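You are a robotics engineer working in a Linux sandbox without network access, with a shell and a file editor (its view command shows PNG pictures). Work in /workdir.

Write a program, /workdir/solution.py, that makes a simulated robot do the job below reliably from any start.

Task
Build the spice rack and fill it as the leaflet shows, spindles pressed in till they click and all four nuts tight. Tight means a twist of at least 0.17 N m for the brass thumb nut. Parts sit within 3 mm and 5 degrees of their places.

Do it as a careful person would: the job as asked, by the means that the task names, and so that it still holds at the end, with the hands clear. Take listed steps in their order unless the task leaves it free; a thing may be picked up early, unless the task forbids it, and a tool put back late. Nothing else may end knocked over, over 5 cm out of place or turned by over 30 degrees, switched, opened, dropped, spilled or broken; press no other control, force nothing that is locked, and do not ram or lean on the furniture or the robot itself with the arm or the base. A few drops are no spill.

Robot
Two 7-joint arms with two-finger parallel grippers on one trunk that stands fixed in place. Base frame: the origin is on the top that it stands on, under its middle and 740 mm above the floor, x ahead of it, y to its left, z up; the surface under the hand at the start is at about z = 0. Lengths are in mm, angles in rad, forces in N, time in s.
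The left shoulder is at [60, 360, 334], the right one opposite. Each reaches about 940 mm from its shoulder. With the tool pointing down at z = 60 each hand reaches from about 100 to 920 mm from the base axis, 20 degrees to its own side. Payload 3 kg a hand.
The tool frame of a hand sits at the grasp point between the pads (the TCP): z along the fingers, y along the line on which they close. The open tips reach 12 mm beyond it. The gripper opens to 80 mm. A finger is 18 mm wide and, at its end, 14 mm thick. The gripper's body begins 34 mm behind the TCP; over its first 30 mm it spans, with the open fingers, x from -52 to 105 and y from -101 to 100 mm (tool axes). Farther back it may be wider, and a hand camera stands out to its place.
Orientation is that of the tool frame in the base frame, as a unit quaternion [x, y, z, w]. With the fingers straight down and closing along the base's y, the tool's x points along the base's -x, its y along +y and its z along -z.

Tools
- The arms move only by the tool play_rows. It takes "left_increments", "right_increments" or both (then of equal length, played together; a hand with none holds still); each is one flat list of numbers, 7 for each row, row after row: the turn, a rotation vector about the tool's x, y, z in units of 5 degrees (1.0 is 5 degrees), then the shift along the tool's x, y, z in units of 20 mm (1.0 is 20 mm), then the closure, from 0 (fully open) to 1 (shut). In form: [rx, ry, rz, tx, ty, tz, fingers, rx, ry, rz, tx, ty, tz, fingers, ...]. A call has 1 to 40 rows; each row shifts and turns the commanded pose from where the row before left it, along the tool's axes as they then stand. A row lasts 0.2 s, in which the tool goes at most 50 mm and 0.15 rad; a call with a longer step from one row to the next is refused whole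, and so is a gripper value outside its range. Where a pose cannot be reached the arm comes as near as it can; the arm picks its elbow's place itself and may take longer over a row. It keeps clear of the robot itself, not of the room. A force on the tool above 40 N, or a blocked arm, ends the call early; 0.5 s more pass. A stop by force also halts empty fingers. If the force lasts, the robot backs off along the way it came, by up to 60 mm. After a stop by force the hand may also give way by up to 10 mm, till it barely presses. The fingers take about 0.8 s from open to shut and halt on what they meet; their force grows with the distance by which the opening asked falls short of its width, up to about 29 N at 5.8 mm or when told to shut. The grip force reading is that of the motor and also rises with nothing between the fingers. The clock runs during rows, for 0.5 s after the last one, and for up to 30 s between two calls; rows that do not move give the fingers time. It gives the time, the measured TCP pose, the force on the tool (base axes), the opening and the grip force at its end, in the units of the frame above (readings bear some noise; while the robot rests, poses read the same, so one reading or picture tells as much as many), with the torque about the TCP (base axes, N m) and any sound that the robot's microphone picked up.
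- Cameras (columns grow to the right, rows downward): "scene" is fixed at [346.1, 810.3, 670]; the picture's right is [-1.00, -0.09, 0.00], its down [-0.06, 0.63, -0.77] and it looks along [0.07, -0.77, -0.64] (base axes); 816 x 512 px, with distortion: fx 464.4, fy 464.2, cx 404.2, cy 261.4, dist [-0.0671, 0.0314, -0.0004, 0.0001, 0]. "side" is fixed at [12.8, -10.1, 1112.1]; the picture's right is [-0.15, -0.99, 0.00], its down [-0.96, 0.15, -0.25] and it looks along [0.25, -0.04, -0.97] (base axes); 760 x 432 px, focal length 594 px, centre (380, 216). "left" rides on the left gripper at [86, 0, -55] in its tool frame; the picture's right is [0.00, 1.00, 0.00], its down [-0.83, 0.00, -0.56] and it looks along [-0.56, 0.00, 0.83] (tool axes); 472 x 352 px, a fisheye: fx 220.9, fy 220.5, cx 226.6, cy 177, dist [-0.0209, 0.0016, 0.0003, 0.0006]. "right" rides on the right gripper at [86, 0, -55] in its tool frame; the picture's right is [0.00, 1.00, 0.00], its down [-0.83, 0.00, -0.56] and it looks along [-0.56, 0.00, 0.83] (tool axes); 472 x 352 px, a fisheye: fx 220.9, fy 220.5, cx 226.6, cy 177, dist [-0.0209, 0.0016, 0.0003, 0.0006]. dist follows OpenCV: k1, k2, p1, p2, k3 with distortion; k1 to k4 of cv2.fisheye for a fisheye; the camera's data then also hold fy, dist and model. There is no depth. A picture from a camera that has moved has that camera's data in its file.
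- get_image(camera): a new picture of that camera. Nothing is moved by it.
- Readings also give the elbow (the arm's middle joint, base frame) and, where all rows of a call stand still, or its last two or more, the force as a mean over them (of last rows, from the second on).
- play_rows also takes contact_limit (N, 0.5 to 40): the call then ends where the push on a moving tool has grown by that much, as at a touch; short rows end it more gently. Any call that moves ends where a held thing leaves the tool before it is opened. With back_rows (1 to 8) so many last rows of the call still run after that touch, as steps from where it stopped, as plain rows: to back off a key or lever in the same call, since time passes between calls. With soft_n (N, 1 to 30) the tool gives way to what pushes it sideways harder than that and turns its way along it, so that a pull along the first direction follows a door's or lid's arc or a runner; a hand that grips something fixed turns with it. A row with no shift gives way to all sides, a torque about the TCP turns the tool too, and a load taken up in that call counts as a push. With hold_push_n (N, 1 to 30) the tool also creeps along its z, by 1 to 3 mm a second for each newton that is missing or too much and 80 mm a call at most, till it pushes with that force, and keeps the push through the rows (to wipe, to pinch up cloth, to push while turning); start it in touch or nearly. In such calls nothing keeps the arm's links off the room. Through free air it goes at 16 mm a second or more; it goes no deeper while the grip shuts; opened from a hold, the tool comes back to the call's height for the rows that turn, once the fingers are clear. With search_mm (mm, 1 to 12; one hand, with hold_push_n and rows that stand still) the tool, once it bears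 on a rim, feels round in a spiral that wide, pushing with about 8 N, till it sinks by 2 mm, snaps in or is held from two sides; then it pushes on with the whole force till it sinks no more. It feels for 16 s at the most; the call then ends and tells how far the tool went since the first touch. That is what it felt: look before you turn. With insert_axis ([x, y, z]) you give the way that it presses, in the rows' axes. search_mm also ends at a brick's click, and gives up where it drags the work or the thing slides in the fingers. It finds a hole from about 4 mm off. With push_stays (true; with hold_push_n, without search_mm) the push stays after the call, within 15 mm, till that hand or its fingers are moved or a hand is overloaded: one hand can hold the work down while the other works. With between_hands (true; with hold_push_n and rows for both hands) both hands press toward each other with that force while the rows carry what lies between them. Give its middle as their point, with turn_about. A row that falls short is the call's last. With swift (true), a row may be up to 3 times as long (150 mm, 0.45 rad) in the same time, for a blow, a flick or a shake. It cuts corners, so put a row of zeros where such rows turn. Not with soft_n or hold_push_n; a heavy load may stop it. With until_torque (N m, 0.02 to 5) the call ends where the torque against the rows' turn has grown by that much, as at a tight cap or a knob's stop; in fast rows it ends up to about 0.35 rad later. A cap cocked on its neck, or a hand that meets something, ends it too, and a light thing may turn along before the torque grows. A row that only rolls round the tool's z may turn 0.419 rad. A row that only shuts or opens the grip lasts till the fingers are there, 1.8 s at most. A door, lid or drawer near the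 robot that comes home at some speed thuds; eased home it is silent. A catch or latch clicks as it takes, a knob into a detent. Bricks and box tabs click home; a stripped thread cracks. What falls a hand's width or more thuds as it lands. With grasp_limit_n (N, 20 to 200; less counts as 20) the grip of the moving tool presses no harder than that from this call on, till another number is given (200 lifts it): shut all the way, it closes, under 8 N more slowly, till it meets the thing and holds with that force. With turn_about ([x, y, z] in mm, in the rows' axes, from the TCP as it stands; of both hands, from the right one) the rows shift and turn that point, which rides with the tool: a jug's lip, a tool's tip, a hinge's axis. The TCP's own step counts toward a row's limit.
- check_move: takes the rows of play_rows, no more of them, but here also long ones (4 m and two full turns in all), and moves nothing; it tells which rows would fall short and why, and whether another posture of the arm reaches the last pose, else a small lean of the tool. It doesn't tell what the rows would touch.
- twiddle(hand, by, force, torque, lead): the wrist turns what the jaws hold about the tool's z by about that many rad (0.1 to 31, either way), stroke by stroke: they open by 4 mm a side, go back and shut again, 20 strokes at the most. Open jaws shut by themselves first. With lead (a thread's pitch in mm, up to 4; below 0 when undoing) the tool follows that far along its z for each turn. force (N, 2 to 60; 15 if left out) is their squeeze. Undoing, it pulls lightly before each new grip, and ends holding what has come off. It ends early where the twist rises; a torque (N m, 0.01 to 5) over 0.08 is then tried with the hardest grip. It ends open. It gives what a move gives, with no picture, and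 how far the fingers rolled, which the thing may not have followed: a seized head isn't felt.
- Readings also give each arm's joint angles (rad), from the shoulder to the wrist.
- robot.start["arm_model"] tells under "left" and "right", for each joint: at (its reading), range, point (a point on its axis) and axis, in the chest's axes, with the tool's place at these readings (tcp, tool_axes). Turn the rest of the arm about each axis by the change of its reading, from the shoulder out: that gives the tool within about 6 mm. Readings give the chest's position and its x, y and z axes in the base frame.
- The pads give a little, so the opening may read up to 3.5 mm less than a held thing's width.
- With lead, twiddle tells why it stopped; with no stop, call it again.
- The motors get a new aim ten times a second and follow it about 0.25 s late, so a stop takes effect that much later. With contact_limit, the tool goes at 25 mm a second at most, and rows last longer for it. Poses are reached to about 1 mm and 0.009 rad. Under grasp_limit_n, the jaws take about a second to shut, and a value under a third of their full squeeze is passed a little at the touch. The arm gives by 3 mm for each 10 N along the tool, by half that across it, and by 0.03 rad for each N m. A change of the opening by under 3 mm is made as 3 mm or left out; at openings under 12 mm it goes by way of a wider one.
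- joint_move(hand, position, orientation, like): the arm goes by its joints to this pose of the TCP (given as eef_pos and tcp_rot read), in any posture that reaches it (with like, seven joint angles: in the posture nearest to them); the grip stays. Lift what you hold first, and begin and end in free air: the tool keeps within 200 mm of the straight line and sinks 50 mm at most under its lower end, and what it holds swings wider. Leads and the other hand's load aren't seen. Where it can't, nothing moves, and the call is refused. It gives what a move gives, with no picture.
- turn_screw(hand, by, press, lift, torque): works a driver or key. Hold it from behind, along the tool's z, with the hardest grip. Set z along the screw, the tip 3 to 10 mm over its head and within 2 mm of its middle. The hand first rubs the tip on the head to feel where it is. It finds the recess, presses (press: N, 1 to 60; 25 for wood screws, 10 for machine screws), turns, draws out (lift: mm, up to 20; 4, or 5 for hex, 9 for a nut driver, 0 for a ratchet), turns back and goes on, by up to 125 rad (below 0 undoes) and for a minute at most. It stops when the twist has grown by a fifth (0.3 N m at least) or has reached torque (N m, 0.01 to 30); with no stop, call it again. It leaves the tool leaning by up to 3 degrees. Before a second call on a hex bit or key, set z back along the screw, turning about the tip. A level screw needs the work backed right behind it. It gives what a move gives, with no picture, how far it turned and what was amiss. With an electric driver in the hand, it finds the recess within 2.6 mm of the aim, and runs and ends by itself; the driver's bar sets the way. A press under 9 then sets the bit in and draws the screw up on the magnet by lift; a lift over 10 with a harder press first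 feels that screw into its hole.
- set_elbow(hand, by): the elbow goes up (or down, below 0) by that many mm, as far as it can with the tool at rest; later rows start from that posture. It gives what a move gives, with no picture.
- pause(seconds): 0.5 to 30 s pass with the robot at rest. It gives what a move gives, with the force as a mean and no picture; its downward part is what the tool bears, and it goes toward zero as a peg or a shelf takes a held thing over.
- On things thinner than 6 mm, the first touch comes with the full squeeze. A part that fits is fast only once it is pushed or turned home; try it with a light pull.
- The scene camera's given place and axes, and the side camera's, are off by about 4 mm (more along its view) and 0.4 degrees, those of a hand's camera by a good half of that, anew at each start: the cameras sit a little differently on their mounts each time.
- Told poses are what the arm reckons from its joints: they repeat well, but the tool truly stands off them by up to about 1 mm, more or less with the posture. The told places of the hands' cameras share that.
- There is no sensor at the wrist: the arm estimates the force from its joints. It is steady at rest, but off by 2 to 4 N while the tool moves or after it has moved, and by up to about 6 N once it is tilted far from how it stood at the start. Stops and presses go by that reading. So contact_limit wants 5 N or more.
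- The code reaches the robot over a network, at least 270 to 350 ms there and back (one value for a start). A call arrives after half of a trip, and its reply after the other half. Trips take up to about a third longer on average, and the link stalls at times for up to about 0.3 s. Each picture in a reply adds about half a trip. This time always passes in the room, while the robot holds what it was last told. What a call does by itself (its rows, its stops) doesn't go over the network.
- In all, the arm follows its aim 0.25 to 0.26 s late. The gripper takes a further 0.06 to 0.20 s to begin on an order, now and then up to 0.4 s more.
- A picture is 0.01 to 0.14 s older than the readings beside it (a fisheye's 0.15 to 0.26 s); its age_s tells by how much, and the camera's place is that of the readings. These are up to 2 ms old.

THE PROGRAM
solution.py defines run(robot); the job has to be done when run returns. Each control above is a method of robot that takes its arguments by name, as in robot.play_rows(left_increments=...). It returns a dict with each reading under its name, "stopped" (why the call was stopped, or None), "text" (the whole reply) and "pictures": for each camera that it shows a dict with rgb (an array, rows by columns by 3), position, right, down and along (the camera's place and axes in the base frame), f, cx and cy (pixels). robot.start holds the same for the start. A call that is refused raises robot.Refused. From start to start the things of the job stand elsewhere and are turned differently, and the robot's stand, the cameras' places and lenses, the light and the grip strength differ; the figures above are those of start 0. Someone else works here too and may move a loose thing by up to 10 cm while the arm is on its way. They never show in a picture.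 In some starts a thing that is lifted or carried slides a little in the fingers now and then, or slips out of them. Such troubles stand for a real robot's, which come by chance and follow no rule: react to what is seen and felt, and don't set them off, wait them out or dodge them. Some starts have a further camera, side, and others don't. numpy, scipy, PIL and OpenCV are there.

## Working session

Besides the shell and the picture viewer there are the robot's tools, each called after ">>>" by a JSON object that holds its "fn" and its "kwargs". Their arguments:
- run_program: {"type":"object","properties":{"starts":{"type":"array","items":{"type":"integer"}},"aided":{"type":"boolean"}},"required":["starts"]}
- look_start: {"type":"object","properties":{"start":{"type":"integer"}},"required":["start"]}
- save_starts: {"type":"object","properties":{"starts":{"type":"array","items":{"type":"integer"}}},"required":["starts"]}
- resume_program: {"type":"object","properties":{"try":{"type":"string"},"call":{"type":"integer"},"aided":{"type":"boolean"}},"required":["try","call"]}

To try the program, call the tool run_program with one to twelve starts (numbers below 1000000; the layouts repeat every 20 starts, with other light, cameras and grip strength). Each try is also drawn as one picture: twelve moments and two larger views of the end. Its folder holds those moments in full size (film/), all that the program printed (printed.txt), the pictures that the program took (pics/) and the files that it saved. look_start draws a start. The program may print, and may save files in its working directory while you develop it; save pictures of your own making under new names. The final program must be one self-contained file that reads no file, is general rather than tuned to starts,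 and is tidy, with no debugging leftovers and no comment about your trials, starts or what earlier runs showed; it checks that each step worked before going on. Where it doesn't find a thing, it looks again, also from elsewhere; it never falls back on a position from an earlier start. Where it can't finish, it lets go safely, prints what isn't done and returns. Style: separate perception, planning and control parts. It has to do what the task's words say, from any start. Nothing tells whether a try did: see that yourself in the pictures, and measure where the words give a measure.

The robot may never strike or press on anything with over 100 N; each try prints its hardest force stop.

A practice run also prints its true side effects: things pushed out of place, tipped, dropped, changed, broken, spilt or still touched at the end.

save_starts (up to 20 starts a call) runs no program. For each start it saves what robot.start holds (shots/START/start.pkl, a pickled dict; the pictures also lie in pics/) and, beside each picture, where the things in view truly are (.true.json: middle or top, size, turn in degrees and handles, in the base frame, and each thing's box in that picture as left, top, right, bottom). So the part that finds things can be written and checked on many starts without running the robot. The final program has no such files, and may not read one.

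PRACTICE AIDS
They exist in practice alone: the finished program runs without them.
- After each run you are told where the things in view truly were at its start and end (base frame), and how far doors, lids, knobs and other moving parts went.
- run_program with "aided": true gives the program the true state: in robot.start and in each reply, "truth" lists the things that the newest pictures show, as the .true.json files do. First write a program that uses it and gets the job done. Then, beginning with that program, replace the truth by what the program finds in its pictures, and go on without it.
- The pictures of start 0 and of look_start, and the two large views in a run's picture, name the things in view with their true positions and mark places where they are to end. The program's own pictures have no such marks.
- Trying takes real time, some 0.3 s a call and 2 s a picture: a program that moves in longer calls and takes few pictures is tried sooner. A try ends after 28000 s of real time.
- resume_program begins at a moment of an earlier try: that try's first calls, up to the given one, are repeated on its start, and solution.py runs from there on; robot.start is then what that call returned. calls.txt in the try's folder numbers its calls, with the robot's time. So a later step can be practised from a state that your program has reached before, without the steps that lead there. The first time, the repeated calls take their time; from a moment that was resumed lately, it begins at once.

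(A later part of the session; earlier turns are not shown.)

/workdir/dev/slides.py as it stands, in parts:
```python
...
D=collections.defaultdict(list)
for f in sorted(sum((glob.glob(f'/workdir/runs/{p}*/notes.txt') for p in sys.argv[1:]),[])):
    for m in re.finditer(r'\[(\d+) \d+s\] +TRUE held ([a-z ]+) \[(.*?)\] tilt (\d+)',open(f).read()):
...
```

>>> {"fn": "run_program", "kwargs": {"starts": [92,93,94,95,96,97,98,99,106,103], "aided": true}}

```text
start 92: the program ran to its end; ended at 578 s after 306 calls; force stops 0; side effects: none; picture: runs/030_start92/film.png
truly, at the start (base frame, mm): rack shelf board middle [288.0, 40.0, 45.0], turned -90.0 degrees; end board middle [285.0, 238.0, 25.0], turned -117.0 degrees; end board middle [420.0, -11.0, 25.0], turned -97.0 degrees; bored rail middle [340.0, 399.0, 5.0], turned -2.0 degrees; grooved rail middle [337.0, 510.0, 5.0], turned -17.0 degrees; back board middle [379.0, -265.0, 46.0], turned 33.0 degrees; paprika jar middle [211.0, -249.0, 46.0], turned -89.0 degrees; turmeric jar middle [121.0, 91.0, 46.0], turned -156.0 degrees; oregano jar middle [193.0, -418.0, 46.0], turned -134.0 degrees; pepper jar middle [433.0, 103.0, 46.0], turned -3.0 degrees; gallery spindle middle [311.0, -252.0, 40.0], turned -57.0 degrees; gallery spindle middle [353.0, -225.0, 40.0], turned -57.0 degrees; gallery spindle middle [395.0, -197.0, 40.0], turned -57.0 degrees; brass thumb nut middle [395.0, 181.0, 9.0], turned -48.0 degrees; brass thumb nut middle [78.0, 229.0, 9.0], turned -154.0 degrees; brass thumb nut middle [281.0, 344.0, 9.0], turned 15.0 degrees
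truly, at the end (base frame, mm): rack shelf board middle [288.0, 39.0, 45.0], turned -90.0 degrees; end board middle [285.0, 238.0, 25.0], turned -117.0 degrees; end board middle [420.0, -11.0, 25.0], turned -97.0 degrees; bored rail middle [340.0, 399.0, 5.0], turned -2.0 degrees; grooved rail middle [337.0, 510.0, 5.0], turned -17.0 degrees; back board middle [326.0, 39.0, 42.0], turned -90.0 degrees; paprika jar middle [211.0, -249.0, 46.0], turned -89.0 degrees; turmeric jar middle [121.0, 91.0, 46.0], turned -156.0 degrees; oregano jar middle [193.0, -418.0, 46.0], turned -134.0 degrees; pepper jar middle [433.0, 103.0, 46.0], turned -3.0 degrees; gallery spindle middle [311.0, -252.0, 40.0], turned -57.0 degrees; gallery spindle middle [253.0, 19.0, 25.0], turned 9.0 degrees; gallery spindle middle [250.0, 95.0, 42.0], turned -16.0 degrees; brass thumb nut middle [395.0, 181.0, 9.0], turned -48.0 degrees; brass thumb nut middle [78.0, 229.0, 9.0], turned -154.0 degrees; brass thumb nut middle [281.0, 344.0, 9.0], turned 15.0 degrees
Stopped, because not found: spindle.
Not done: spindle, spindle, end board, end board, grooved rail, bored rail, nut, nut, nut, nut, red jar, yellow jar, green jar, black jar
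calls 306 sim 578 real 411 cpu 58

start 93: the program ran to its end; ended at 1641 s after 476 calls; force stops 0; side effects: none; picture: runs/030_start93/film.png
truly, at the start (base frame, mm): rack shelf board middle [310.0, -141.0, 45.0], turned 162.0 degrees; end board middle [345.0, 13.0, 25.0], turned -159.0 degrees; end board middle [193.0, -333.0, 25.0], turned -17.0 degrees; bored rail middle [275.0, 210.0, 5.0], turned -4.0 degrees; grooved rail middle [418.0, 317.0, 5.0], turned -166.0 degrees; back board middle [452.0, -464.0, 46.0], turned 12.0 degrees; paprika jar middle [222.0, -640.0, 46.0], turned -38.0 degrees; turmeric jar middle [473.0, 41.0, 46.0], turned -22.0 degrees; oregano jar middle [228.0, -431.0, 46.0], turned -14.0 degrees; pepper jar middle [376.0, -322.0, 46.0], turned 114.0 degrees; gallery spindle middle [393.0, -427.0, 40.0], turned -78.0 degrees; gallery spindle middle [442.0, -417.0, 40.0], turned -78.0 degrees; gallery spindle middle [491.0, -407.0, 40.0], turned -78.0 degrees; brass thumb nut middle [270.0, 131.0, 9.0], turned -102.0 degrees; brass thumb nut middle [289.0, 73.0, 9.0], turned 81.0 degrees; brass thumb nut middle [202.0, 106.0, 9.0], turned -59.0 degrees
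truly, at the end (base frame, mm): rack shelf board middle [303.0, -150.0, 45.0], turned 152.0 degrees; end board middle [191.0, -90.0, 43.0], turned 152.0 degrees; end board middle [415.0, -209.0, 43.0], turned -28.0 degrees; bored rail middle [321.0, -116.0, 73.0], turned -28.0 degrees; grooved rail middle [285.0, -183.0, 73.0], turned 152.0 degrees; back board middle [285.0, -183.0, 42.0], turned 152.0 degrees; paprika jar middle [377.0, -189.0, 56.0], turned 73.0 degrees; turmeric jar middle [328.0, -163.0, 56.0], turned -35.0 degrees; oregano jar middle [279.0, -136.0, 56.0], turned -102.0 degrees; pepper jar middle [228.0, -110.0, 56.0], turned 101.0 degrees; gallery spindle middle [272.0, -90.0, 42.0], turned -10.0 degrees; gallery spindle middle [321.0, -116.0, 42.0], turned -17.0 degrees; gallery spindle middle [371.0, -143.0, 42.0], turned -30.0 degrees; brass thumb nut middle [209.0, -56.0, 86.0], turned -174.0 degrees; brass thumb nut middle [433.0, -176.0, 86.0], turned 23.0 degrees; brass thumb nut middle [397.0, -243.0, 86.0], turned -162.0 degrees
The rack is built and filled.
calls 476 sim 1640 real 1455 cpu 105

start 94: the program ran to its end; ended at 1783 s after 556 calls; force stops 0; side effects: none; picture: runs/030_start94/film.png
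truly, at the start (base frame, mm): rack shelf board middle [287.0, 133.0, 45.0], turned -88.0 degrees; end board middle [224.0, 382.0, 25.0], turned 151.0 degrees; end board middle [95.0, -144.0, 25.0], turned -111.0 degrees; bored rail middle [461.0, 465.0, 5.0], turned 8.0 degrees; grooved rail middle [201.0, 576.0, 5.0], turned -173.0 degrees; back board middle [415.0, -176.0, 46.0], turned -5.0 degrees; paprika jar middle [320.0, -268.0, 46.0], turned -124.0 degrees; turmeric jar middle [381.0, 93.0, 46.0], turned -168.0 degrees; oregano jar middle [184.0, -275.0, 46.0], turned 50.0 degrees; pepper jar middle [120.0, 112.0, 46.0], turned -1.0 degrees; gallery spindle middle [370.0, -123.0, 40.0], turned -95.0 degrees; gallery spindle middle [419.0, -128.0, 40.0], turned -95.0 degrees; gallery spindle middle [469.0, -133.0, 40.0], turned -95.0 degrees; brass thumb nut middle [326.0, 397.0, 9.0], turned 79.0 degrees; brass thumb nut middle [174.0, 70.0, 9.0], turned -130.0 degrees; brass thumb nut middle [430.0, 260.0, 9.0], turned 17.0 degrees
truly, at the end (base frame, mm): rack shelf board middle [277.0, 73.0, 45.0], turned -93.0 degrees; end board middle [283.0, 200.0, 43.0], turned -92.0 degrees; end board middle [272.0, -54.0, 43.0], turned -92.0 degrees; bored rail middle [239.0, 75.0, 73.0], turned 88.0 degrees; grooved rail middle [315.0, 71.0, 73.0], turned 88.0 degrees; back board middle [315.0, 72.0, 42.0], turned -92.0 degrees; paprika jar middle [281.0, 157.0, 56.0], turned -66.0 degrees; turmeric jar middle [278.0, 101.0, 56.0], turned 174.0 degrees; oregano jar middle [275.0, 45.0, 56.0], turned 2.0 degrees; pepper jar middle [273.0, -12.0, 56.0], turned 27.0 degrees; gallery spindle middle [237.0, 19.0, 42.0], turned -107.0 degrees; gallery spindle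 middle [239.0, 75.0, 42.0], turned -64.0 degrees; gallery spindle middle [242.0, 131.0, 42.0], turned -45.0 degrees; brass thumb nut middle [321.0, 198.0, 86.0], turned 17.0 degrees; brass thumb nut middle [234.0, -52.0, 86.0], turned -75.0 degrees; brass thumb nut middle [310.0, -56.0, 86.0], turned 110.0 degrees
The rack is built and filled.
calls 556 sim 1782 real 1532 cpu 128

start 95: the program ran to its end; ended at 1648 s after 491 calls; force stops 0; side effects: none; picture: runs/030_start95/film.png
truly, at the start (base frame, mm): rack shelf board middle [314.0, 48.0, 45.0], turned -85.0 degrees; end board middle [168.0, 78.0, 25.0], turned -127.0 degrees; end board middle [415.0, -437.0, 25.0], turned 33.0 degrees; bored rail middle [314.0, 359.0, 5.0], turned 1.0 degrees; grooved rail middle [355.0, 424.0, 5.0], turned -170.0 degrees; back board middle [274.0, -297.0, 46.0], turned -21.0 degrees; paprika jar middle [472.0, -56.0, 46.0], turned 30.0 degrees; turmeric jar middle [467.0, 37.0, 46.0], turned -3.0 degrees; oregano jar middle [149.0, -43.0, 46.0], turned 149.0 degrees; pepper jar middle [286.0, -437.0, 46.0], turned 171.0 degrees; gallery spindle middle [244.0, -234.0, 40.0], turned -111.0 degrees; gallery spindle middle [291.0, -252.0, 40.0], turned -111.0 degrees; gallery spindle middle [338.0, -270.0, 40.0], turned -111.0 degrees; brass thumb nut middle [331.0, 285.0, 9.0], turned -131.0 degrees; brass thumb nut middle [475.0, 311.0, 9.0], turned -37.0 degrees; brass thumb nut middle [399.0, 305.0, 9.0], turned 170.0 degrees
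truly, at the end (base frame, mm): rack shelf board middle [313.0, 42.0, 45.0], turned -88.0 degrees; end board middle [307.0, 169.0, 43.0], turned -88.0 degrees; end board middle [318.0, -84.0, 43.0], turned 92.0 degrees; bored rail middle [275.0, 41.0, 73.0], turned 92.0 degrees; grooved rail middle [351.0, 44.0, 73.0], turned 92.0 degrees; back board middle [351.0, 44.0, 42.0], turned 92.0 degrees; paprika jar middle [309.0, 127.0, 56.0], turned 78.0 degrees; turmeric jar middle [311.0, 70.0, 56.0], turned 89.0 degrees; oregano jar middle [314.0, 15.0, 56.0], turned 151.0 degrees; pepper jar middle [317.0, -41.0, 56.0], turned 7.0 degrees; gallery spindle middle [275.0, 41.0, 42.0], turned -87.0 degrees; gallery spindle middle [277.0, -15.0, 42.0], turned -148.0 degrees; gallery spindle middle [272.0, 97.0, 42.0], turned -103.0 degrees; brass thumb nut middle [356.0, -83.0, 86.0], turned 66.0 degrees; brass thumb nut middle [280.0, -86.0, 86.0], turned 176.0 degrees; brass thumb nut middle [269.0, 168.0, 86.0], turned -131.0 degrees
The rack is built and filled.
calls 491 sim 1648 real 1382 cpu 104

start 96: the program ran to its end; ended at 1941 s after 615 calls; force stops 0; side effects: none; picture: runs/030_start96/film.png
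truly, at the start (base frame, mm): rack shelf board middle [189.0, -192.0, 45.0], turned 163.0 degrees; end board middle [325.0, 95.0, 25.0], turned 104.0 degrees; end board middle [359.0, -327.0, 25.0], turned 76.0 degrees; bored rail middle [446.0, 154.0, 5.0], turned -2.0 degrees; grooved rail middle [280.0, 271.0, 5.0], turned -148.0 degrees; back board middle [377.0, -499.0, 46.0], turned -24.0 degrees; paprika jar middle [283.0, -600.0, 46.0], turned -57.0 degrees; turmeric jar middle [458.0, -242.0, 46.0], turned -64.0 degrees; oregano jar middle [214.0, -490.0, 46.0], turned -4.0 degrees; pepper jar middle [393.0, -98.0, 46.0], turned 110.0 degrees; gallery spindle middle [350.0, -435.0, 40.0], turned -114.0 degrees; gallery spindle middle [396.0, -455.0, 40.0], turned -114.0 degrees; gallery spindle middle [442.0, -475.0, 40.0], turned -114.0 degrees; brass thumb nut middle [468.0, -101.0, 9.0], turned 81.0 degrees; brass thumb nut middle [276.0, -17.0, 9.0], turned 4.0 degrees; brass thumb nut middle [210.0, -67.0, 9.0], turned 175.0 degrees
truly, at the end (base frame, mm): rack shelf board middle [354.0, -100.0, 45.0], turned 83.0 degrees; end board middle [370.0, 26.0, 43.0], turned 83.0 degrees; end board middle [338.0, -226.0, 43.0], turned 83.0 degrees; bored rail middle [392.0, -105.0, 73.0], turned -97.0 degrees; grooved rail middle [316.0, -95.0, 73.0], turned -97.0 degrees; back board middle [316.0, -95.0, 42.0], turned -97.0 degrees; paprika jar middle [343.0, -184.0, 56.0], turned -4.0 degrees; turmeric jar middle [350.0, -127.0, 56.0], turned -72.0 degrees; oregano jar middle [357.0, -72.0, 56.0], turned 64.0 degrees; pepper jar middle [365.0, -17.0, 56.0], turned 148.0 degrees; gallery spindle middle [399.0, -50.0, 42.0], turned -66.0 degrees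; gallery spindle middle [392.0, -105.0, 42.0], turned -67.0 degrees; gallery spindle middle [384.0, -161.0, 42.0], turned -86.0 degrees; brass thumb nut middle [408.0, 21.0, 86.0], turned 73.0 degrees; brass thumb nut middle [375.0, -231.0, 86.0], turned -174.0 degrees; brass thumb nut middle [333.0, 31.0, 86.0], turned 123.0 degrees
The rack is built and filled.
calls 615 sim 1940 real 1589 cpu 128

start 97: the program ran to its end; ended at 1786 s after 534 calls; force stops 0; side effects: none; picture: runs/030_start97/film.png
truly, at the start (base frame, mm): rack shelf board middle [364.0, -205.0, 45.0], turned 19.0 degrees; end board middle [190.0, 137.0, 25.0], turned 162.0 degrees; end board middle [344.0, -344.0, 25.0], turned -79.0 degrees; bored rail middle [421.0, 97.0, 5.0], turned -176.0 degrees; grooved rail middle [415.0, 237.0, 5.0], turned -3.0 degrees; back board middle [354.0, -504.0, 46.0], turned 5.0 degrees; paprika jar middle [99.0, -182.0, 46.0], turned 18.0 degrees; turmeric jar middle [282.0, -37.0, 46.0], turned 14.0 degrees; oregano jar middle [352.0, -619.0, 46.0], turned 164.0 degrees; pepper jar middle [448.0, -374.0, 46.0], turned 28.0 degrees; gallery spindle middle [300.0, -460.0, 40.0], turned -85.0 degrees; gallery spindle middle [350.0, -456.0, 40.0], turned -85.0 degrees; gallery spindle middle [400.0, -452.0, 40.0], turned -85.0 degrees; brass thumb nut middle [157.0, -13.0, 9.0], turned 47.0 degrees; brass thumb nut middle [395.0, 331.0, 9.0], turned 135.0 degrees; brass thumb nut middle [449.0, -3.0, 9.0], turned -101.0 degrees
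truly, at the end (base frame, mm): rack shelf board middle [302.0, -95.0, 45.0], turned 91.0 degrees; end board middle [299.0, 32.0, 43.0], turned 91.0 degrees; end board middle [305.0, -222.0, 43.0], turned -89.0 degrees; bored rail middle [340.0, -94.0, 73.0], turned 91.0 degrees; grooved rail middle [264.0, -96.0, 73.0], turned 91.0 degrees; back board middle [264.0, -96.0, 42.0], turned 91.0 degrees; paprika jar middle [304.0, -179.0, 56.0], turned -26.0 degrees; turmeric jar middle [303.0, -123.0, 56.0], turned -15.0 degrees; oregano jar middle [302.0, -67.0, 56.0], turned -121.0 degrees; pepper jar middle [300.0, -11.0, 56.0], turned 89.0 degrees; gallery spindle middle [339.0, -38.0, 42.0], turned 108.0 degrees; gallery spindle middle [340.0, -94.0, 42.0], turned 2.0 degrees; gallery spindle middle [341.0, -150.0, 42.0], turned -65.0 degrees; brass thumb nut middle [267.0, -223.0, 86.0], turned 2.0 degrees; brass thumb nut middle [343.0, -221.0, 86.0], turned 128.0 degrees; brass thumb nut middle [261.0, 31.0, 86.0], turned -174.0 degrees
The rack is built and filled.
calls 534 sim 1786 real 1491 cpu 108

start 98: the program ran to its end; ended at 2229 s after 747 calls; force stops 0; side effects: none; picture: runs/030_start98/film.png
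truly, at the start (base frame, mm): rack shelf board middle [243.0, 167.0, 45.0], turned 93.0 degrees; end board middle [353.0, 388.0, 25.0], turned 142.0 degrees; end board middle [122.0, -214.0, 25.0], turned -71.0 degrees; bored rail middle [229.0, 563.0, 5.0], turned -3.0 degrees; grooved rail middle [367.0, 494.0, 5.0], turned 0.0 degrees; back board middle [297.0, -168.0, 46.0], turned -37.0 degrees; paprika jar middle [248.0, -309.0, 46.0], turned -113.0 degrees; turmeric jar middle [359.0, 240.0, 46.0], turned 12.0 degrees; oregano jar middle [349.0, 2.0, 46.0], turned 106.0 degrees; pepper jar middle [81.0, -89.0, 46.0], turned 65.0 degrees; gallery spindle middle [286.0, -100.0, 40.0], turned -127.0 degrees; gallery spindle middle [326.0, -130.0, 40.0], turned -127.0 degrees; gallery spindle middle [366.0, -160.0, 40.0], turned -127.0 degrees; brass thumb nut middle [232.0, 629.0, 9.0], turned 95.0 degrees; brass thumb nut middle [106.0, 81.0, 9.0], turned 142.0 degrees; brass thumb nut middle [352.0, 83.0, 9.0], turned -83.0 degrees
truly, at the end (base frame, mm): rack shelf board middle [452.0, -312.0, 45.0], turned 6.0 degrees; end board middle [578.0, -298.0, 43.0], turned 6.0 degrees; end board middle [326.0, -327.0, 43.0], turned 6.0 degrees; bored rail middle [456.0, -350.0, 73.0], turned -174.0 degrees; grooved rail middle [448.0, -274.0, 73.0], turned 6.0 degrees; back board middle [448.0, -274.0, 42.0], turned 7.0 degrees; paprika jar middle [369.0, -321.0, 56.0], turned -168.0 degrees; turmeric jar middle [424.0, -316.0, 56.0], turned -27.0 degrees; oregano jar middle [480.0, -309.0, 56.0], turned 38.0 degrees; pepper jar middle [535.0, -303.0, 56.0], turned -62.0 degrees; gallery spindle middle [512.0, -344.0, 42.0], turned 145.0 degrees; gallery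 spindle middle [456.0, -350.0, 42.0], turned 112.0 degrees; gallery spindle middle [400.0, -356.0, 42.0], turned -155.0 degrees; brass thumb nut middle [321.0, -289.0, 86.0], turned -1.0 degrees; brass thumb nut middle [582.0, -336.0, 86.0], turned -47.0 degrees; brass thumb nut middle [574.0, -260.0, 86.0], turned -159.0 degrees
The rack is built and filled.
calls 747 sim 2228 real 1807 cpu 156

start 99: the program ran to its end; ended at 1836 s after 554 calls; force stops 0; side effects: none; picture: runs/030_start99/film.png
truly, at the start (base frame, mm): rack shelf board middle [324.0, 129.0, 45.0], turned -88.0 degrees; end board middle [211.0, 104.0, 25.0], turned 172.0 degrees; end board middle [466.0, 71.0, 25.0], turned 122.0 degrees; bored rail middle [367.0, 444.0, 5.0], turned -173.0 degrees; grooved rail middle [383.0, 625.0, 5.0], turned 178.0 degrees; back board middle [387.0, -190.0, 46.0], turned 0.0 degrees; paprika jar middle [191.0, -145.0, 46.0], turned -81.0 degrees; turmeric jar middle [463.0, 265.0, 46.0], turned -116.0 degrees; oregano jar middle [226.0, -280.0, 46.0], turned 126.0 degrees; pepper jar middle [505.0, -10.0, 46.0], turned -66.0 degrees; gallery spindle middle [337.0, -142.0, 40.0], turned -90.0 degrees; gallery spindle middle [387.0, -142.0, 40.0], turned -90.0 degrees; gallery spindle middle [437.0, -142.0, 40.0], turned -90.0 degrees; brass thumb nut middle [341.0, 519.0, 9.0], turned -63.0 degrees; brass thumb nut middle [143.0, 432.0, 9.0], turned 129.0 degrees; brass thumb nut middle [406.0, 328.0, 9.0], turned 113.0 degrees
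truly, at the end (base frame, mm): rack shelf board middle [327.0, 128.0, 45.0], turned -96.0 degrees; end board middle [315.0, 2.0, 43.0], turned -96.0 degrees; end board middle [340.0, 255.0, 43.0], turned -96.0 degrees; bored rail middle [289.0, 132.0, 73.0], turned 84.0 degrees; grooved rail middle [365.0, 125.0, 73.0], turned 84.0 degrees; back board middle [365.0, 125.0, 42.0], turned -96.0 degrees; paprika jar middle [336.0, 212.0, 56.0], turned -27.0 degrees; turmeric jar middle [330.0, 157.0, 56.0], turned -92.0 degrees; oregano jar middle [325.0, 100.0, 56.0], turned -105.0 degrees; pepper jar middle [319.0, 45.0, 56.0], turned -177.0 degrees; gallery spindle middle [284.0, 76.0, 42.0], turned -95.0 degrees; gallery spindle middle [289.0, 132.0, 42.0], turned -67.0 degrees; gallery spindle middle [295.0, 188.0, 42.0], turned -67.0 degrees; brass thumb nut middle [302.0, 259.0, 86.0], turned 150.0 degrees; brass thumb nut middle [377.0, 251.0, 86.0], turned 31.0 degrees; brass thumb nut middle [352.0, -2.0, 86.0], turned 79.0 degrees
The rack is built and filled.
calls 554 sim 1836 real 1584 cpu 170

start 106: the program ran to its end; ended at 2131 s after 695 calls; force stops 0; side effects: none; picture: runs/030_start106/film.png
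truly, at the start (base frame, mm): rack shelf board middle [351.0, 148.0, 45.0], turned 98.0 degrees; end board middle [202.0, 270.0, 25.0], turned 106.0 degrees; end board middle [112.0, 62.0, 25.0], turned -44.0 degrees; bored rail middle [305.0, 568.0, 5.0], turned 4.0 degrees; grooved rail middle [95.0, 490.0, 5.0], turned 178.0 degrees; back board middle [406.0, -135.0, 46.0], turned 22.0 degrees; paprika jar middle [156.0, -236.0, 46.0], turned -146.0 degrees; turmeric jar middle [440.0, 426.0, 46.0], turned 176.0 degrees; oregano jar middle [479.0, -257.0, 46.0], turned -76.0 degrees; pepper jar middle [70.0, -135.0, 46.0], turned -69.0 degrees; gallery spindle middle [342.0, -109.0, 40.0], turned -68.0 degrees; gallery spindle middle [389.0, -91.0, 40.0], turned -68.0 degrees; gallery spindle middle [435.0, -72.0, 40.0], turned -68.0 degrees; brass thumb nut middle [160.0, 416.0, 9.0], turned 154.0 degrees; brass thumb nut middle [136.0, 546.0, 9.0], turned -29.0 degrees; brass thumb nut middle [452.0, 236.0, 9.0], turned -140.0 degrees
truly, at the end (base frame, mm): rack shelf board middle [342.0, 148.0, 45.0], turned 88.0 degrees; end board middle [346.0, 275.0, 43.0], turned 88.0 degrees; end board middle [338.0, 22.0, 43.0], turned -92.0 degrees; bored rail middle [380.0, 147.0, 73.0], turned -92.0 degrees; grooved rail middle [304.0, 150.0, 73.0], turned 88.0 degrees; back board middle [304.0, 150.0, 42.0], turned -92.0 degrees; paprika jar middle [340.0, 65.0, 56.0], turned 152.0 degrees; turmeric jar middle [342.0, 120.0, 56.0], turned -171.0 degrees; oregano jar middle [342.0, 176.0, 56.0], turned 27.0 degrees; pepper jar middle [345.0, 233.0, 56.0], turned -71.0 degrees; gallery spindle middle [378.0, 91.0, 42.0], turned -137.0 degrees; gallery spindle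 middle [380.0, 147.0, 42.0], turned -62.0 degrees; gallery spindle middle [382.0, 203.0, 42.0], turned -62.0 degrees; brass thumb nut middle [300.0, 23.0, 86.0], turned -47.0 degrees; brass thumb nut middle [376.0, 20.0, 86.0], turned 112.0 degrees; brass thumb nut middle [384.0, 274.0, 86.0], turned -117.0 degrees
The rack is built and filled.
calls 695 sim 2131 real 1872 cpu 212

start 103: the program ran to its end; ended at 1805 s after 554 calls; force stops 0; side effects: none; picture: runs/030_start103/film.png
truly, at the start (base frame, mm): rack shelf board middle [365.0, -299.0, 45.0], turned 172.0 degrees; end board middle [428.0, -149.0, 25.0], turned 153.0 degrees; end board middle [216.0, -172.0, 25.0], turned 70.0 degrees; bored rail middle [282.0, 204.0, 5.0], turned 1.0 degrees; grooved rail middle [335.0, 351.0, 5.0], turned 36.0 degrees; back board middle [257.0, -522.0, 46.0], turned -12.0 degrees; paprika jar middle [234.0, -676.0, 46.0], turned -51.0 degrees; turmeric jar middle [415.0, 47.0, 46.0], turned -130.0 degrees; oregano jar middle [511.0, -554.0, 46.0], turned 21.0 degrees; pepper jar middle [60.0, -222.0, 46.0], turned -139.0 degrees; gallery spindle middle [218.0, -465.0, 40.0], turned -102.0 degrees; gallery spindle middle [267.0, -475.0, 40.0], turned -102.0 degrees; gallery spindle middle [316.0, -485.0, 40.0], turned -102.0 degrees; brass thumb nut middle [445.0, -51.0, 9.0], turned 140.0 degrees; brass thumb nut middle [332.0, -39.0, 9.0], turned 120.0 degrees; brass thumb nut middle [179.0, 35.0, 9.0], turned -169.0 degrees
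truly, at the end (base frame, mm): rack shelf board middle [311.0, 27.0, 45.0], turned 96.0 degrees; end board middle [298.0, 153.0, 43.0], turned 96.0 degrees; end board middle [325.0, -99.0, 43.0], turned 96.0 degrees; bored rail middle [349.0, 31.0, 73.0], turned -84.0 degrees; grooved rail middle [274.0, 24.0, 73.0], turned 96.0 degrees; back board middle [274.0, 23.0, 42.0], turned -84.0 degrees; paprika jar middle [320.0, -56.0, 56.0], turned 29.0 degrees; turmeric jar middle [315.0, 0.0, 56.0], turned -94.0 degrees; oregano jar middle [308.0, 56.0, 56.0], turned -168.0 degrees; pepper jar middle [303.0, 110.0, 56.0], turned 76.0 degrees; gallery spindle middle [344.0, 87.0, 42.0], turned 51.0 degrees; gallery spindle middle [349.0, 31.0, 42.0], turned 51.0 degrees; gallery spindle middle [355.0, -25.0, 42.0], turned -55.0 degrees; brass thumb nut middle [261.0, 150.0, 86.0], turned 76.0 degrees; brass thumb nut middle [287.0, -103.0, 86.0], turned -26.0 degrees; brass thumb nut middle [336.0, 157.0, 86.0], turned -74.0 degrees
The rack is built and filled.
calls 554 sim 1805 real 1621 cpu 167
```

```bash
cd /workdir/dev && grep -H "INJECT\|SETBACK\|GAVE\|stance [1-9]\|Traceback\|LOAD MOVED\|pressed\|felt" ../runs/030_start*/notes.txt | sed 's/..\/runs\/030_start//; s/notes.txt//' | cut -c1-150; sed -n '/spindle by/,$p' ../runs/030_start92/notes.txt | cut -c1-170 | head -60; cat lmc1.txt | grep -c .; grep FAIL lmc1.txt | cut -c1-220
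```

```text
103/:[79 158s] SETBACK the left arm did not get there: stopped in row 3 (left hand): the held thing left the tool; the commanded pose is now the measu
103/:[108 205s] SETBACK the left arm finds no way
103/:[293 606s]   pressed [ 0.1 -0.4 -0.2]
103/:[403 1134s]   pressed [-0.4 -0.7  9.8]
103/:[404 1151s]   felt [-5.1  2.3  3.8]
103/:[493 1646s]   pressed [-0.3 -0.4  0.1]
103/:[517 1696s]   pressed [-0.1 -0.7 -0.1]
106/:[258 539s] SETBACK the jaws did not close on the nut
106/:[261 546s] SETBACK the right arm finds no way
106/:[267 587s] SETBACK the way down is not as planned
106/:[286 626s]   pressed [0.3 0.2 9. ]
106/:[287 643s]   felt [ 0.7 -0.6  5.6]
106/:[314 868s] SETBACK the left arm did not get there: stopped (left hand): the held thing left the tool; the commanded pose is now the measured one
106/:[342 914s] nut by left cost 6.0 stance 3 tilt 0.8>0.4 x -6 to [267. -40.]
106/:[365 962s] SETBACK the spot on the table is not free
106/:[411 1054s] SETBACK the way down is not as planned
106/:[420 1075s] nut by left cost 3.9 stance 3 tilt 0.8>0.4 x -2 to [ 260. -147.]
106/:[443 1123s] nut by right cost 6.8 stance 1 tilt 0.8>0.8 x -6
92/:[113 233s] SETBACK the left arm did not get there: stopped (left hand): the held thing left the tool; the commanded pose is now the measured one
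92/:[171 326s] SETBACK not found: spindle
92/:[235 443s] SETBACK not found: spindle
92/:[299 558s] SETBACK not found: spindle
93/:[264 549s]   pressed [0.2 0.3 5.8]
93/:[352 1194s] SETBACK the way down is not as planned
93/:[392 1430s]   pressed [0.2 0.1 5.7]
93/:[393 1447s]   felt [-3.4  0.6 -0.9]
93/:[442 1565s]   pressed [0.4 0.3 6.2]
93/:[443 1568s]   felt [-0.3  0.7  0.6]
94/:[90 188s]   LOAD MOVED
95/:[71 148s]   pressed [0.9 0.4 1.8]
95/:[72 166s]   felt [0.5 0.4 0. ]
95/:[262 550s]   pressed [ 0.4 -0.3  5.9]
95/:[480 1628s]   pressed [ 0.1 -0.1  6.3]
95/:[481 1631s]   felt [1.2 0.3 0.5]
96/:[125 268s]   pressed [-0.4 -0.5  2.6]
96/:[126 285s]   felt [ 1.3  0.7 -1.5]
96/:[139 312s] SETBACK the right arm did not get there: stopped in row 5 (right hand): the held thing left the tool; the commanded pose is now the mea
96/:[340 888s] SETBACK the way down is not as planned
96/:[582 1870s] SETBACK the way down is not as planned
97/:[127 276s]   pressed [-0.4 -0.2  1.7]
97/:[128 293s]   felt [ 0.9 -0.5 -2.2]
97/:[151 340s]   pressed [-0.4 -0.4  1.9]
97/:[205 460s]   pressed [-1.1 -0.3  9.7]
97/:[206 465s]   felt [2.  0.6 0.9]
97/:[281 624s]   pressed [ 0.2 -0.2 20. ]
97/:[282 628s]   felt [ 0.1 -1.1 -0.1]
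98/:[189 390s] SETBACK the right arm did not get there: stopped in row 5 (right hand): the held thing left the tool; the commanded pose is now the mea
98/:[219 446s] end board by left cost 2.4 stance 2 tilt 0.6>1.0 x 28 to [402. -98.]
98/:[243 506s] end board by left cost 3.1 stance 1 tilt 1.0>0.6 x 0 to [220.  40.]
98/:[257 534s] SETBACK the left arm did not get there: stopped in row 4 (left hand): the held thing left the tool; the commanded pose is now the measu
98/:[281 571s] end board by left cost 2.3 stance 2 tilt 0.6>1.0 x 28 to [402. -98.]
98/:[309 636s] end board by left cost 3.1 stance 1 tilt 1.0>0.6 x 0 to [220.  40.]
98/:[410 859s]   pressed [-0.1  0.2  1.7]
98/:[411 876s]   felt [-2.4 -3.9 -3.3]
98/:[516 1260s] SETBACK the way down is not as planned
98/:[527 1285s]   pressed [-0.3  0.4  5.7]
98/:[582 1698s] SETBACK the left arm did not get there: stopped in row 1 (left hand): the held thing left the tool; the commanded pose is now the meas
98/:[664 2014s]   pressed [-0.3  0.2  5. ]
98/:[665 2032s]   felt [-0.3  1.7 -0.4]
98/:[735 2190s]   pressed [0.1 0.1 5.2]
98/:[736 2208s]   felt [ 1.6 -1.5 -0.6]
99/:[333 868s]   pressed [0.7 0.2 5.9]
99/:[360 1084s] SETBACK the way down is not as planned
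99/:[524 1774s]   pressed [-0.5  0.1  0. ]
[73 153s] spindle by right cost 0.2 stance 0 tilt 0.0>0.0 x 0
[79 163s]   spot holder 0 0.63 0.98 [ 379. -265.]
[79 163s]   spot holder 0 0.49 0.37 [ 396. -254.]
[79 163s]   spot holder 0 0.49 0.98 [ 379. -265.]
[79 163s]   spot holder 0 0.63 0.98 [ 379. -265.]
[82 172s]   grip 12.9 miss [ 0.1  0.4 -0.3]
[90 184s]   TRUE held spindle [ 0.3  0.1 -0.2] tilt 0
[90 184s]   load z 0.3 pitch 0.8 0.87>1.00 n26
[90 184s]   spot shelf 0 0.89 0.98 [289.  39.]
[90 184s]   spot shelf 0 0.86 0.52 [288.  55.]
[90 184s]   spot shelf 0 0.80 0.98 [289.  39.]
[90 184s]   spot shelf 0 0.89 0.98 [289.  39.]
[90 184s]   TRUE shelf [ 0.4 -0.1  0.5] tilt 0 yaw -0.1
[93 193s]   down [-0.3  0.2  1.2]
[94 195s]     play_rows: heard: snap
[94 195s]   pushed -3.9
[96 199s] spindle by left cost 0.2 stance 0 tilt 0.0>0.0 x 0
[104 214s]   spot holder 0 0.56 0.90 [ 380. -264.]
[104 214s]   spot holder 0 0.44 0.36 [ 368. -272.]
[104 214s]   spot holder 0 0.42 0.38 [ 389. -259.]
[104 214s]   spot holder 0 0.56 0.90 [ 380. -264.]
[107 223s]   grip 12.9 miss [-0.3  0.2 -0.5]
[112 232s]     joint_move: heard: thud | stopped (left hand): the held thing left the tool; the commanded pose is now the measured one
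[113 233s] SETBACK the left arm did not get there: stopped (left hand): the held thing left the tool; the commanded pose is now the measured one
[171 326s] SETBACK not found: spindle
[235 443s] SETBACK not found: spindle
[299 558s] SETBACK not found: spindle
50
10 FAIL ['bored rail [[507, -1]]->[282, 1]'] Sshr0 grr5 162s
32 FAIL ['nut [[134, 439]]->[376, 388]'] Senr0 Snur0 Sshr2 60s
```

```bash
cd /workdir/dev && cat drops.py slips.py; ls ../runs | sed 's/_start.*//' | uniq -c | tail -12
```

```text
from common import *
import sys,glob,re
NM={'red jar':'paprika','yellow jar':'turmeric','green jar':'oregano','black jar':'pepper','shelf':'shelf'}
for d in sorted(sum((glob.glob(f'/workdir/runs/{p}*') for p in sys.argv[1:]),[])):
    run=d.split('/')[-1]
    try: st,it=log(run)
    except Exception: continue
    notes=open(d+'/notes.txt').read()
    for i,(n,k,r) in enumerate(it):
        if isinstance(r,dict) and 'held thing' in (r.get('stopped') or ''):
            h='left' if '(left' in r['stopped'] else 'right'
            kind=[b for a,b in re.findall(r'\[(\d+) \d+s\] ([a-z ]+) by ',notes) if int(a)<=i][-1]; p=np.array(r[h+'_eef_pos']); out=[]
            for j in range(i,min(i+26,len(it))):
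                q=it[j][2]
                T=[t for t in (q.get('truth') or []) if NM.get(kind,kind) in t['name']] if isinstance(q,dict) else []
                if T:
                    t=min(T,key=lambda t:np.linalg.norm(np.array(t['centre'][:2])-p[:2])-3*t['tilt']); s='%s z%d t%s'%(np.round(np.array(t['centre'][:2])-p[:2]).astype(int),t['centre'][2],t['tilt'])
                    if not out or s not in out[-1]: out.append('+%.0fs '%(q['time']-r['time'])+s)
            print(run[4:],i+1,kind,np.round(p),' | '.join(out[:2]+out[2:][-2:]))
from common import *
import sys,glob,re
for d in sorted(sum((glob.glob(f'/workdir/runs/{p}*') for p in sys.argv[1:]),[])):
    run=d.split('/')[-1]
    try: st,it=log(run)
    except Exception: continue
    notes=open(d+'/notes.txt').read()
    for i,(n,k,r) in enumerate(it):
        if isinstance(r,dict) and 'held thing' in (r.get('stopped') or ''):
            h='left' if '(left' in r['stopped'] else 'right'
            g=[(int(a),b) for a,b in re.findall(r'\[(\d+) \d+s\] +grip (.*)',notes) if int(a)<=i][-1]
            kind=[b for a,b in re.findall(r'\[(\d+) \d+s\] ([a-z ]+) by ',notes) if int(a)<=i][-1]
            r0=it[g[0]-1][2]; p0=np.array(r0[h+'_eef_pos']); p=np.array(r[h+'_eef_pos'])
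            print(run[4:],i+1,kind,n,'calls since grip',i+1-g[0],'dt %.1f'%(r['time']-r0['time']),'moved',np.round(p-p0),'grip',r0[h+'_grip_force'],r.get('heard'))
      1 019
      1 020
     12 021
     12 022
      1 023
      1 024
     12 025
      1 026
      8 027
      8 028
     12 029
     10 030
```

```bash
cd /workdir/dev && python drops.py 022 025 029 030 2>&1 | cut -c1-200; python slips.py 022 025 029 030 | cut -c1-120
```

```text
start29 181 spindle [381. -24. 201.] +0s [ 31 -14] z22 t103
start32 362 nut [282. 343.  50.] +0s [-1  1] z9 t0
start32 405 nut [282. 343.  34.] +0s [2 0] z9 t0
start14 157 spindle [244.  28. 177.] +0s [-48 -14] z8 t88 | +2s [-76  12] z7 t90
start16 573 black jar [179.  39. 192.] +0s [-25 -57] z23 t89 | +1s [-24 -56] z22 t90
start18 491 red jar [ 249. -309.  164.] +0s [ 5 -7] z48 t6 | +2s [ 2 -2] z46 t0
start19 247 bored rail [391. 405. 136.] +0s [-6 12] z5 t0
start40 435 nut [420.   1.  34.] +0s [-1  1] z9 t0
start43 146 spindle [ 266. -475.  144.] +0s [0 0] z40 t1 | +1s [0 0] z40 t0 | +38s [0 0] z142 t0 | +40s [-48  10] z40 t0
start43 258 end board [475. 145. 133.] +0s [-25  -7] z25 t0
start43 500 nut [179.  34. 123.] +0s [-54  23] z11 t90 | +2s [-55  21] z10 t90
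start43 622 nut [440. -59.  98.] +0s [-23  13] z9 t0
start45 373 red jar [401. 198. 194.] +0s [46 56] z22 t90
start80 164 spindle [213. -89. 133.] +0s [ 1 -1] z44 t3 | +1s [0 0] z43 t0 | +43s [1 0] z43 t0 | +45s [1 0] z42 t0
start80 400 yellow jar [190. 155. 105.] +0s [-2  0] z46 t0
start80 547 green jar [ 385. -507.  165.] +0s [45 33] z22 t90 | +1s [45 32] z22 t90
start83 58 nut [238. -62. 158.] +0s [21  5] z9 t0
start83 511 green jar [ 511. -552.  193.] +0s [-56  60] z24 t88 | +2s [-56  59] z22 t90
start83 558 green jar [440. -40. 202.] +0s [ 34 127] z22 t90 | +2s [-96 593] z-683 t114 | +4s [-68 538] z-718 t90
start88 57 shelf [ 306. -143.  132.] +0s [4 0] z48 t2 | +2s [5 0] z45 t0
start88 548 green jar [ 473. -286.  195.] +0s [59  3] z37 t67 | +1s [-76 171] z22 t90
start88 593 green jar [ 370. -131.  110.] +0s [12 23] z22 t90
start89 462 yellow jar [221. -14. 170.] +0s [-24 -68] z23 t89 | +2s [-164  -62] z22 t90 | +5s [-147  -64] z22 t90
start90 442 yellow jar [361. 337. 174.] +0s [  5 -10] z50 t5 | +1s [ 3 -7] z46 t0
start103 79 shelf [ 365. -299.   96.] +0s [ 4 -2] z45 t0
start106 313 nut [262. 503. 136.] +0s [  4 -47] z10 t137 | +2s [  0 -40] z9 t180
start92 112 spindle [251.  39. 194.] +0s [  2 -20] z25 t90
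start96 139 spindle [ 440. -476.  162.] +0s [2 0] z40 t0 | +21s [1 0] z40 t0 | +24s [2 0] z142 t0 | +26s [-44  20] z40 t0
start98 189 end board [353. 387. 153.] +0s [-21  22] z18 t86 | +1s [-18  21] z11 t90
start98 257 end board [407. -94. 128.] +0s [ 23 -22] z11 t90
start98 582 nut [232. 629.  38.] +0s [ 2 -2] z9 t0
start29 181 spindle joint_move calls since grip 27 dt 67.3 moved [ 26. 505. 142.] grip 26.4 thud
start32 362 nut play_rows calls since grip 2 dt 2.8 moved [ 0. -0. 36.] grip 32.1 None
start32 405 nut play_rows calls since grip 1 dt 1.6 moved [ 0.  0. 20.] grip 31.7 None
start14 157 spindle joint_move calls since grip 7 dt 11.2 moved [-126.  150.  117.] grip 23.8 thud
start16 573 black jar play_rows calls since grip 2 dt 3.3 moved [  0.  -1. 107.] grip 24.8 None
start18 491 red jar play_rows calls since grip 2 dt 3.4 moved [-0.  0. 79.] grip 41.9 None
start19 247 bored rail joint_move calls since grip 3 dt 5.1 moved [ 25. -38. 120.] grip 24.3 thud
start40 435 nut play_rows calls since grip 1 dt 1.8 moved [-0.  0. 20.] grip 45.2 None
start43 146 spindle play_rows calls since grip 2 dt 3.1 moved [-0.  1. 83.] grip 20.1 None
start43 258 end board play_rows calls since grip 26 dt 43.6 moved [ 55. 308.  88.] grip 19.9 None
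start43 500 nut play_rows calls since grip 2 dt 3.3 moved [  0.  -0. 109.] grip 20.1 None
start43 622 nut play_rows calls since grip 2 dt 2.9 moved [-1. -0. 84.] grip 20.2 None
start45 373 red jar joint_move calls since grip 4 dt 8.1 moved [-34. 491. 109.] grip 33.9 thud
start80 164 spindle play_rows calls since grip 15 dt 37.9 moved [-16. 258.  73.] grip 36.0 None
start80 400 yellow jar play_rows calls since grip 1 dt 1.9 moved [ 0. -0. 20.] grip 36.1 None
start80 547 green jar play_rows calls since grip 2 dt 3.1 moved [ 0.  0. 81.] grip 35.3 None
start83 58 nut joint_move calls since grip 3 dt 6.0 moved [-94. -24. 143.] grip 24.7 thud
start83 511 green jar play_rows calls since grip 2 dt 3.8 moved [  0.   0. 108.] grip 25.0 thud
start83 558 green jar joint_move calls since grip 8 dt 15.0 moved [ 10. 423. 180.] grip 24.9 thud
start88 57 shelf play_rows calls since grip 2 dt 3.7 moved [ -0.  -0. 108.] grip 40.2 thud
start88 548 green jar joint_move calls since grip 5 dt 10.6 moved [288. 242. 110.] grip 40.1 None
start88 593 green jar play_rows calls since grip 2 dt 3.2 moved [-0.  0. 79.] grip 39.3 None
start89 462 yellow jar play_rows calls since grip 2 dt 3.2 moved [-0.  0. 85.] grip 37.1 None
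start90 442 yellow jar play_rows calls since grip 2 dt 3.1 moved [-0. -0. 89.] grip 38.3 None
start103 79 shelf play_rows calls since grip 2 dt 3.0 moved [ 1.  0. 71.] grip 25.2 None
start106 313 nut joint_move calls since grip 3 dt 5.8 moved [125. -42. 120.] grip 43.3 thud
start92 112 spindle joint_move calls since grip 5 dt 8.8 moved [-102.  262.  135.] grip 22.8 thud
start96 139 spindle play_rows calls since grip 2 dt 3.8 moved [ -0.  -0. 102.] grip 24.0 None
start98 189 end board play_rows calls since grip 2 dt 3.9 moved [  0.   0. 109.] grip 19.7 None
start98 257 end board play_rows calls since grip 2 dt 3.2 moved [-0.  0. 80.] grip 20.2 None
start98 582 nut play_rows calls since grip 2 dt 2.5 moved [-0. -0. 24.] grip 19.8 None
```

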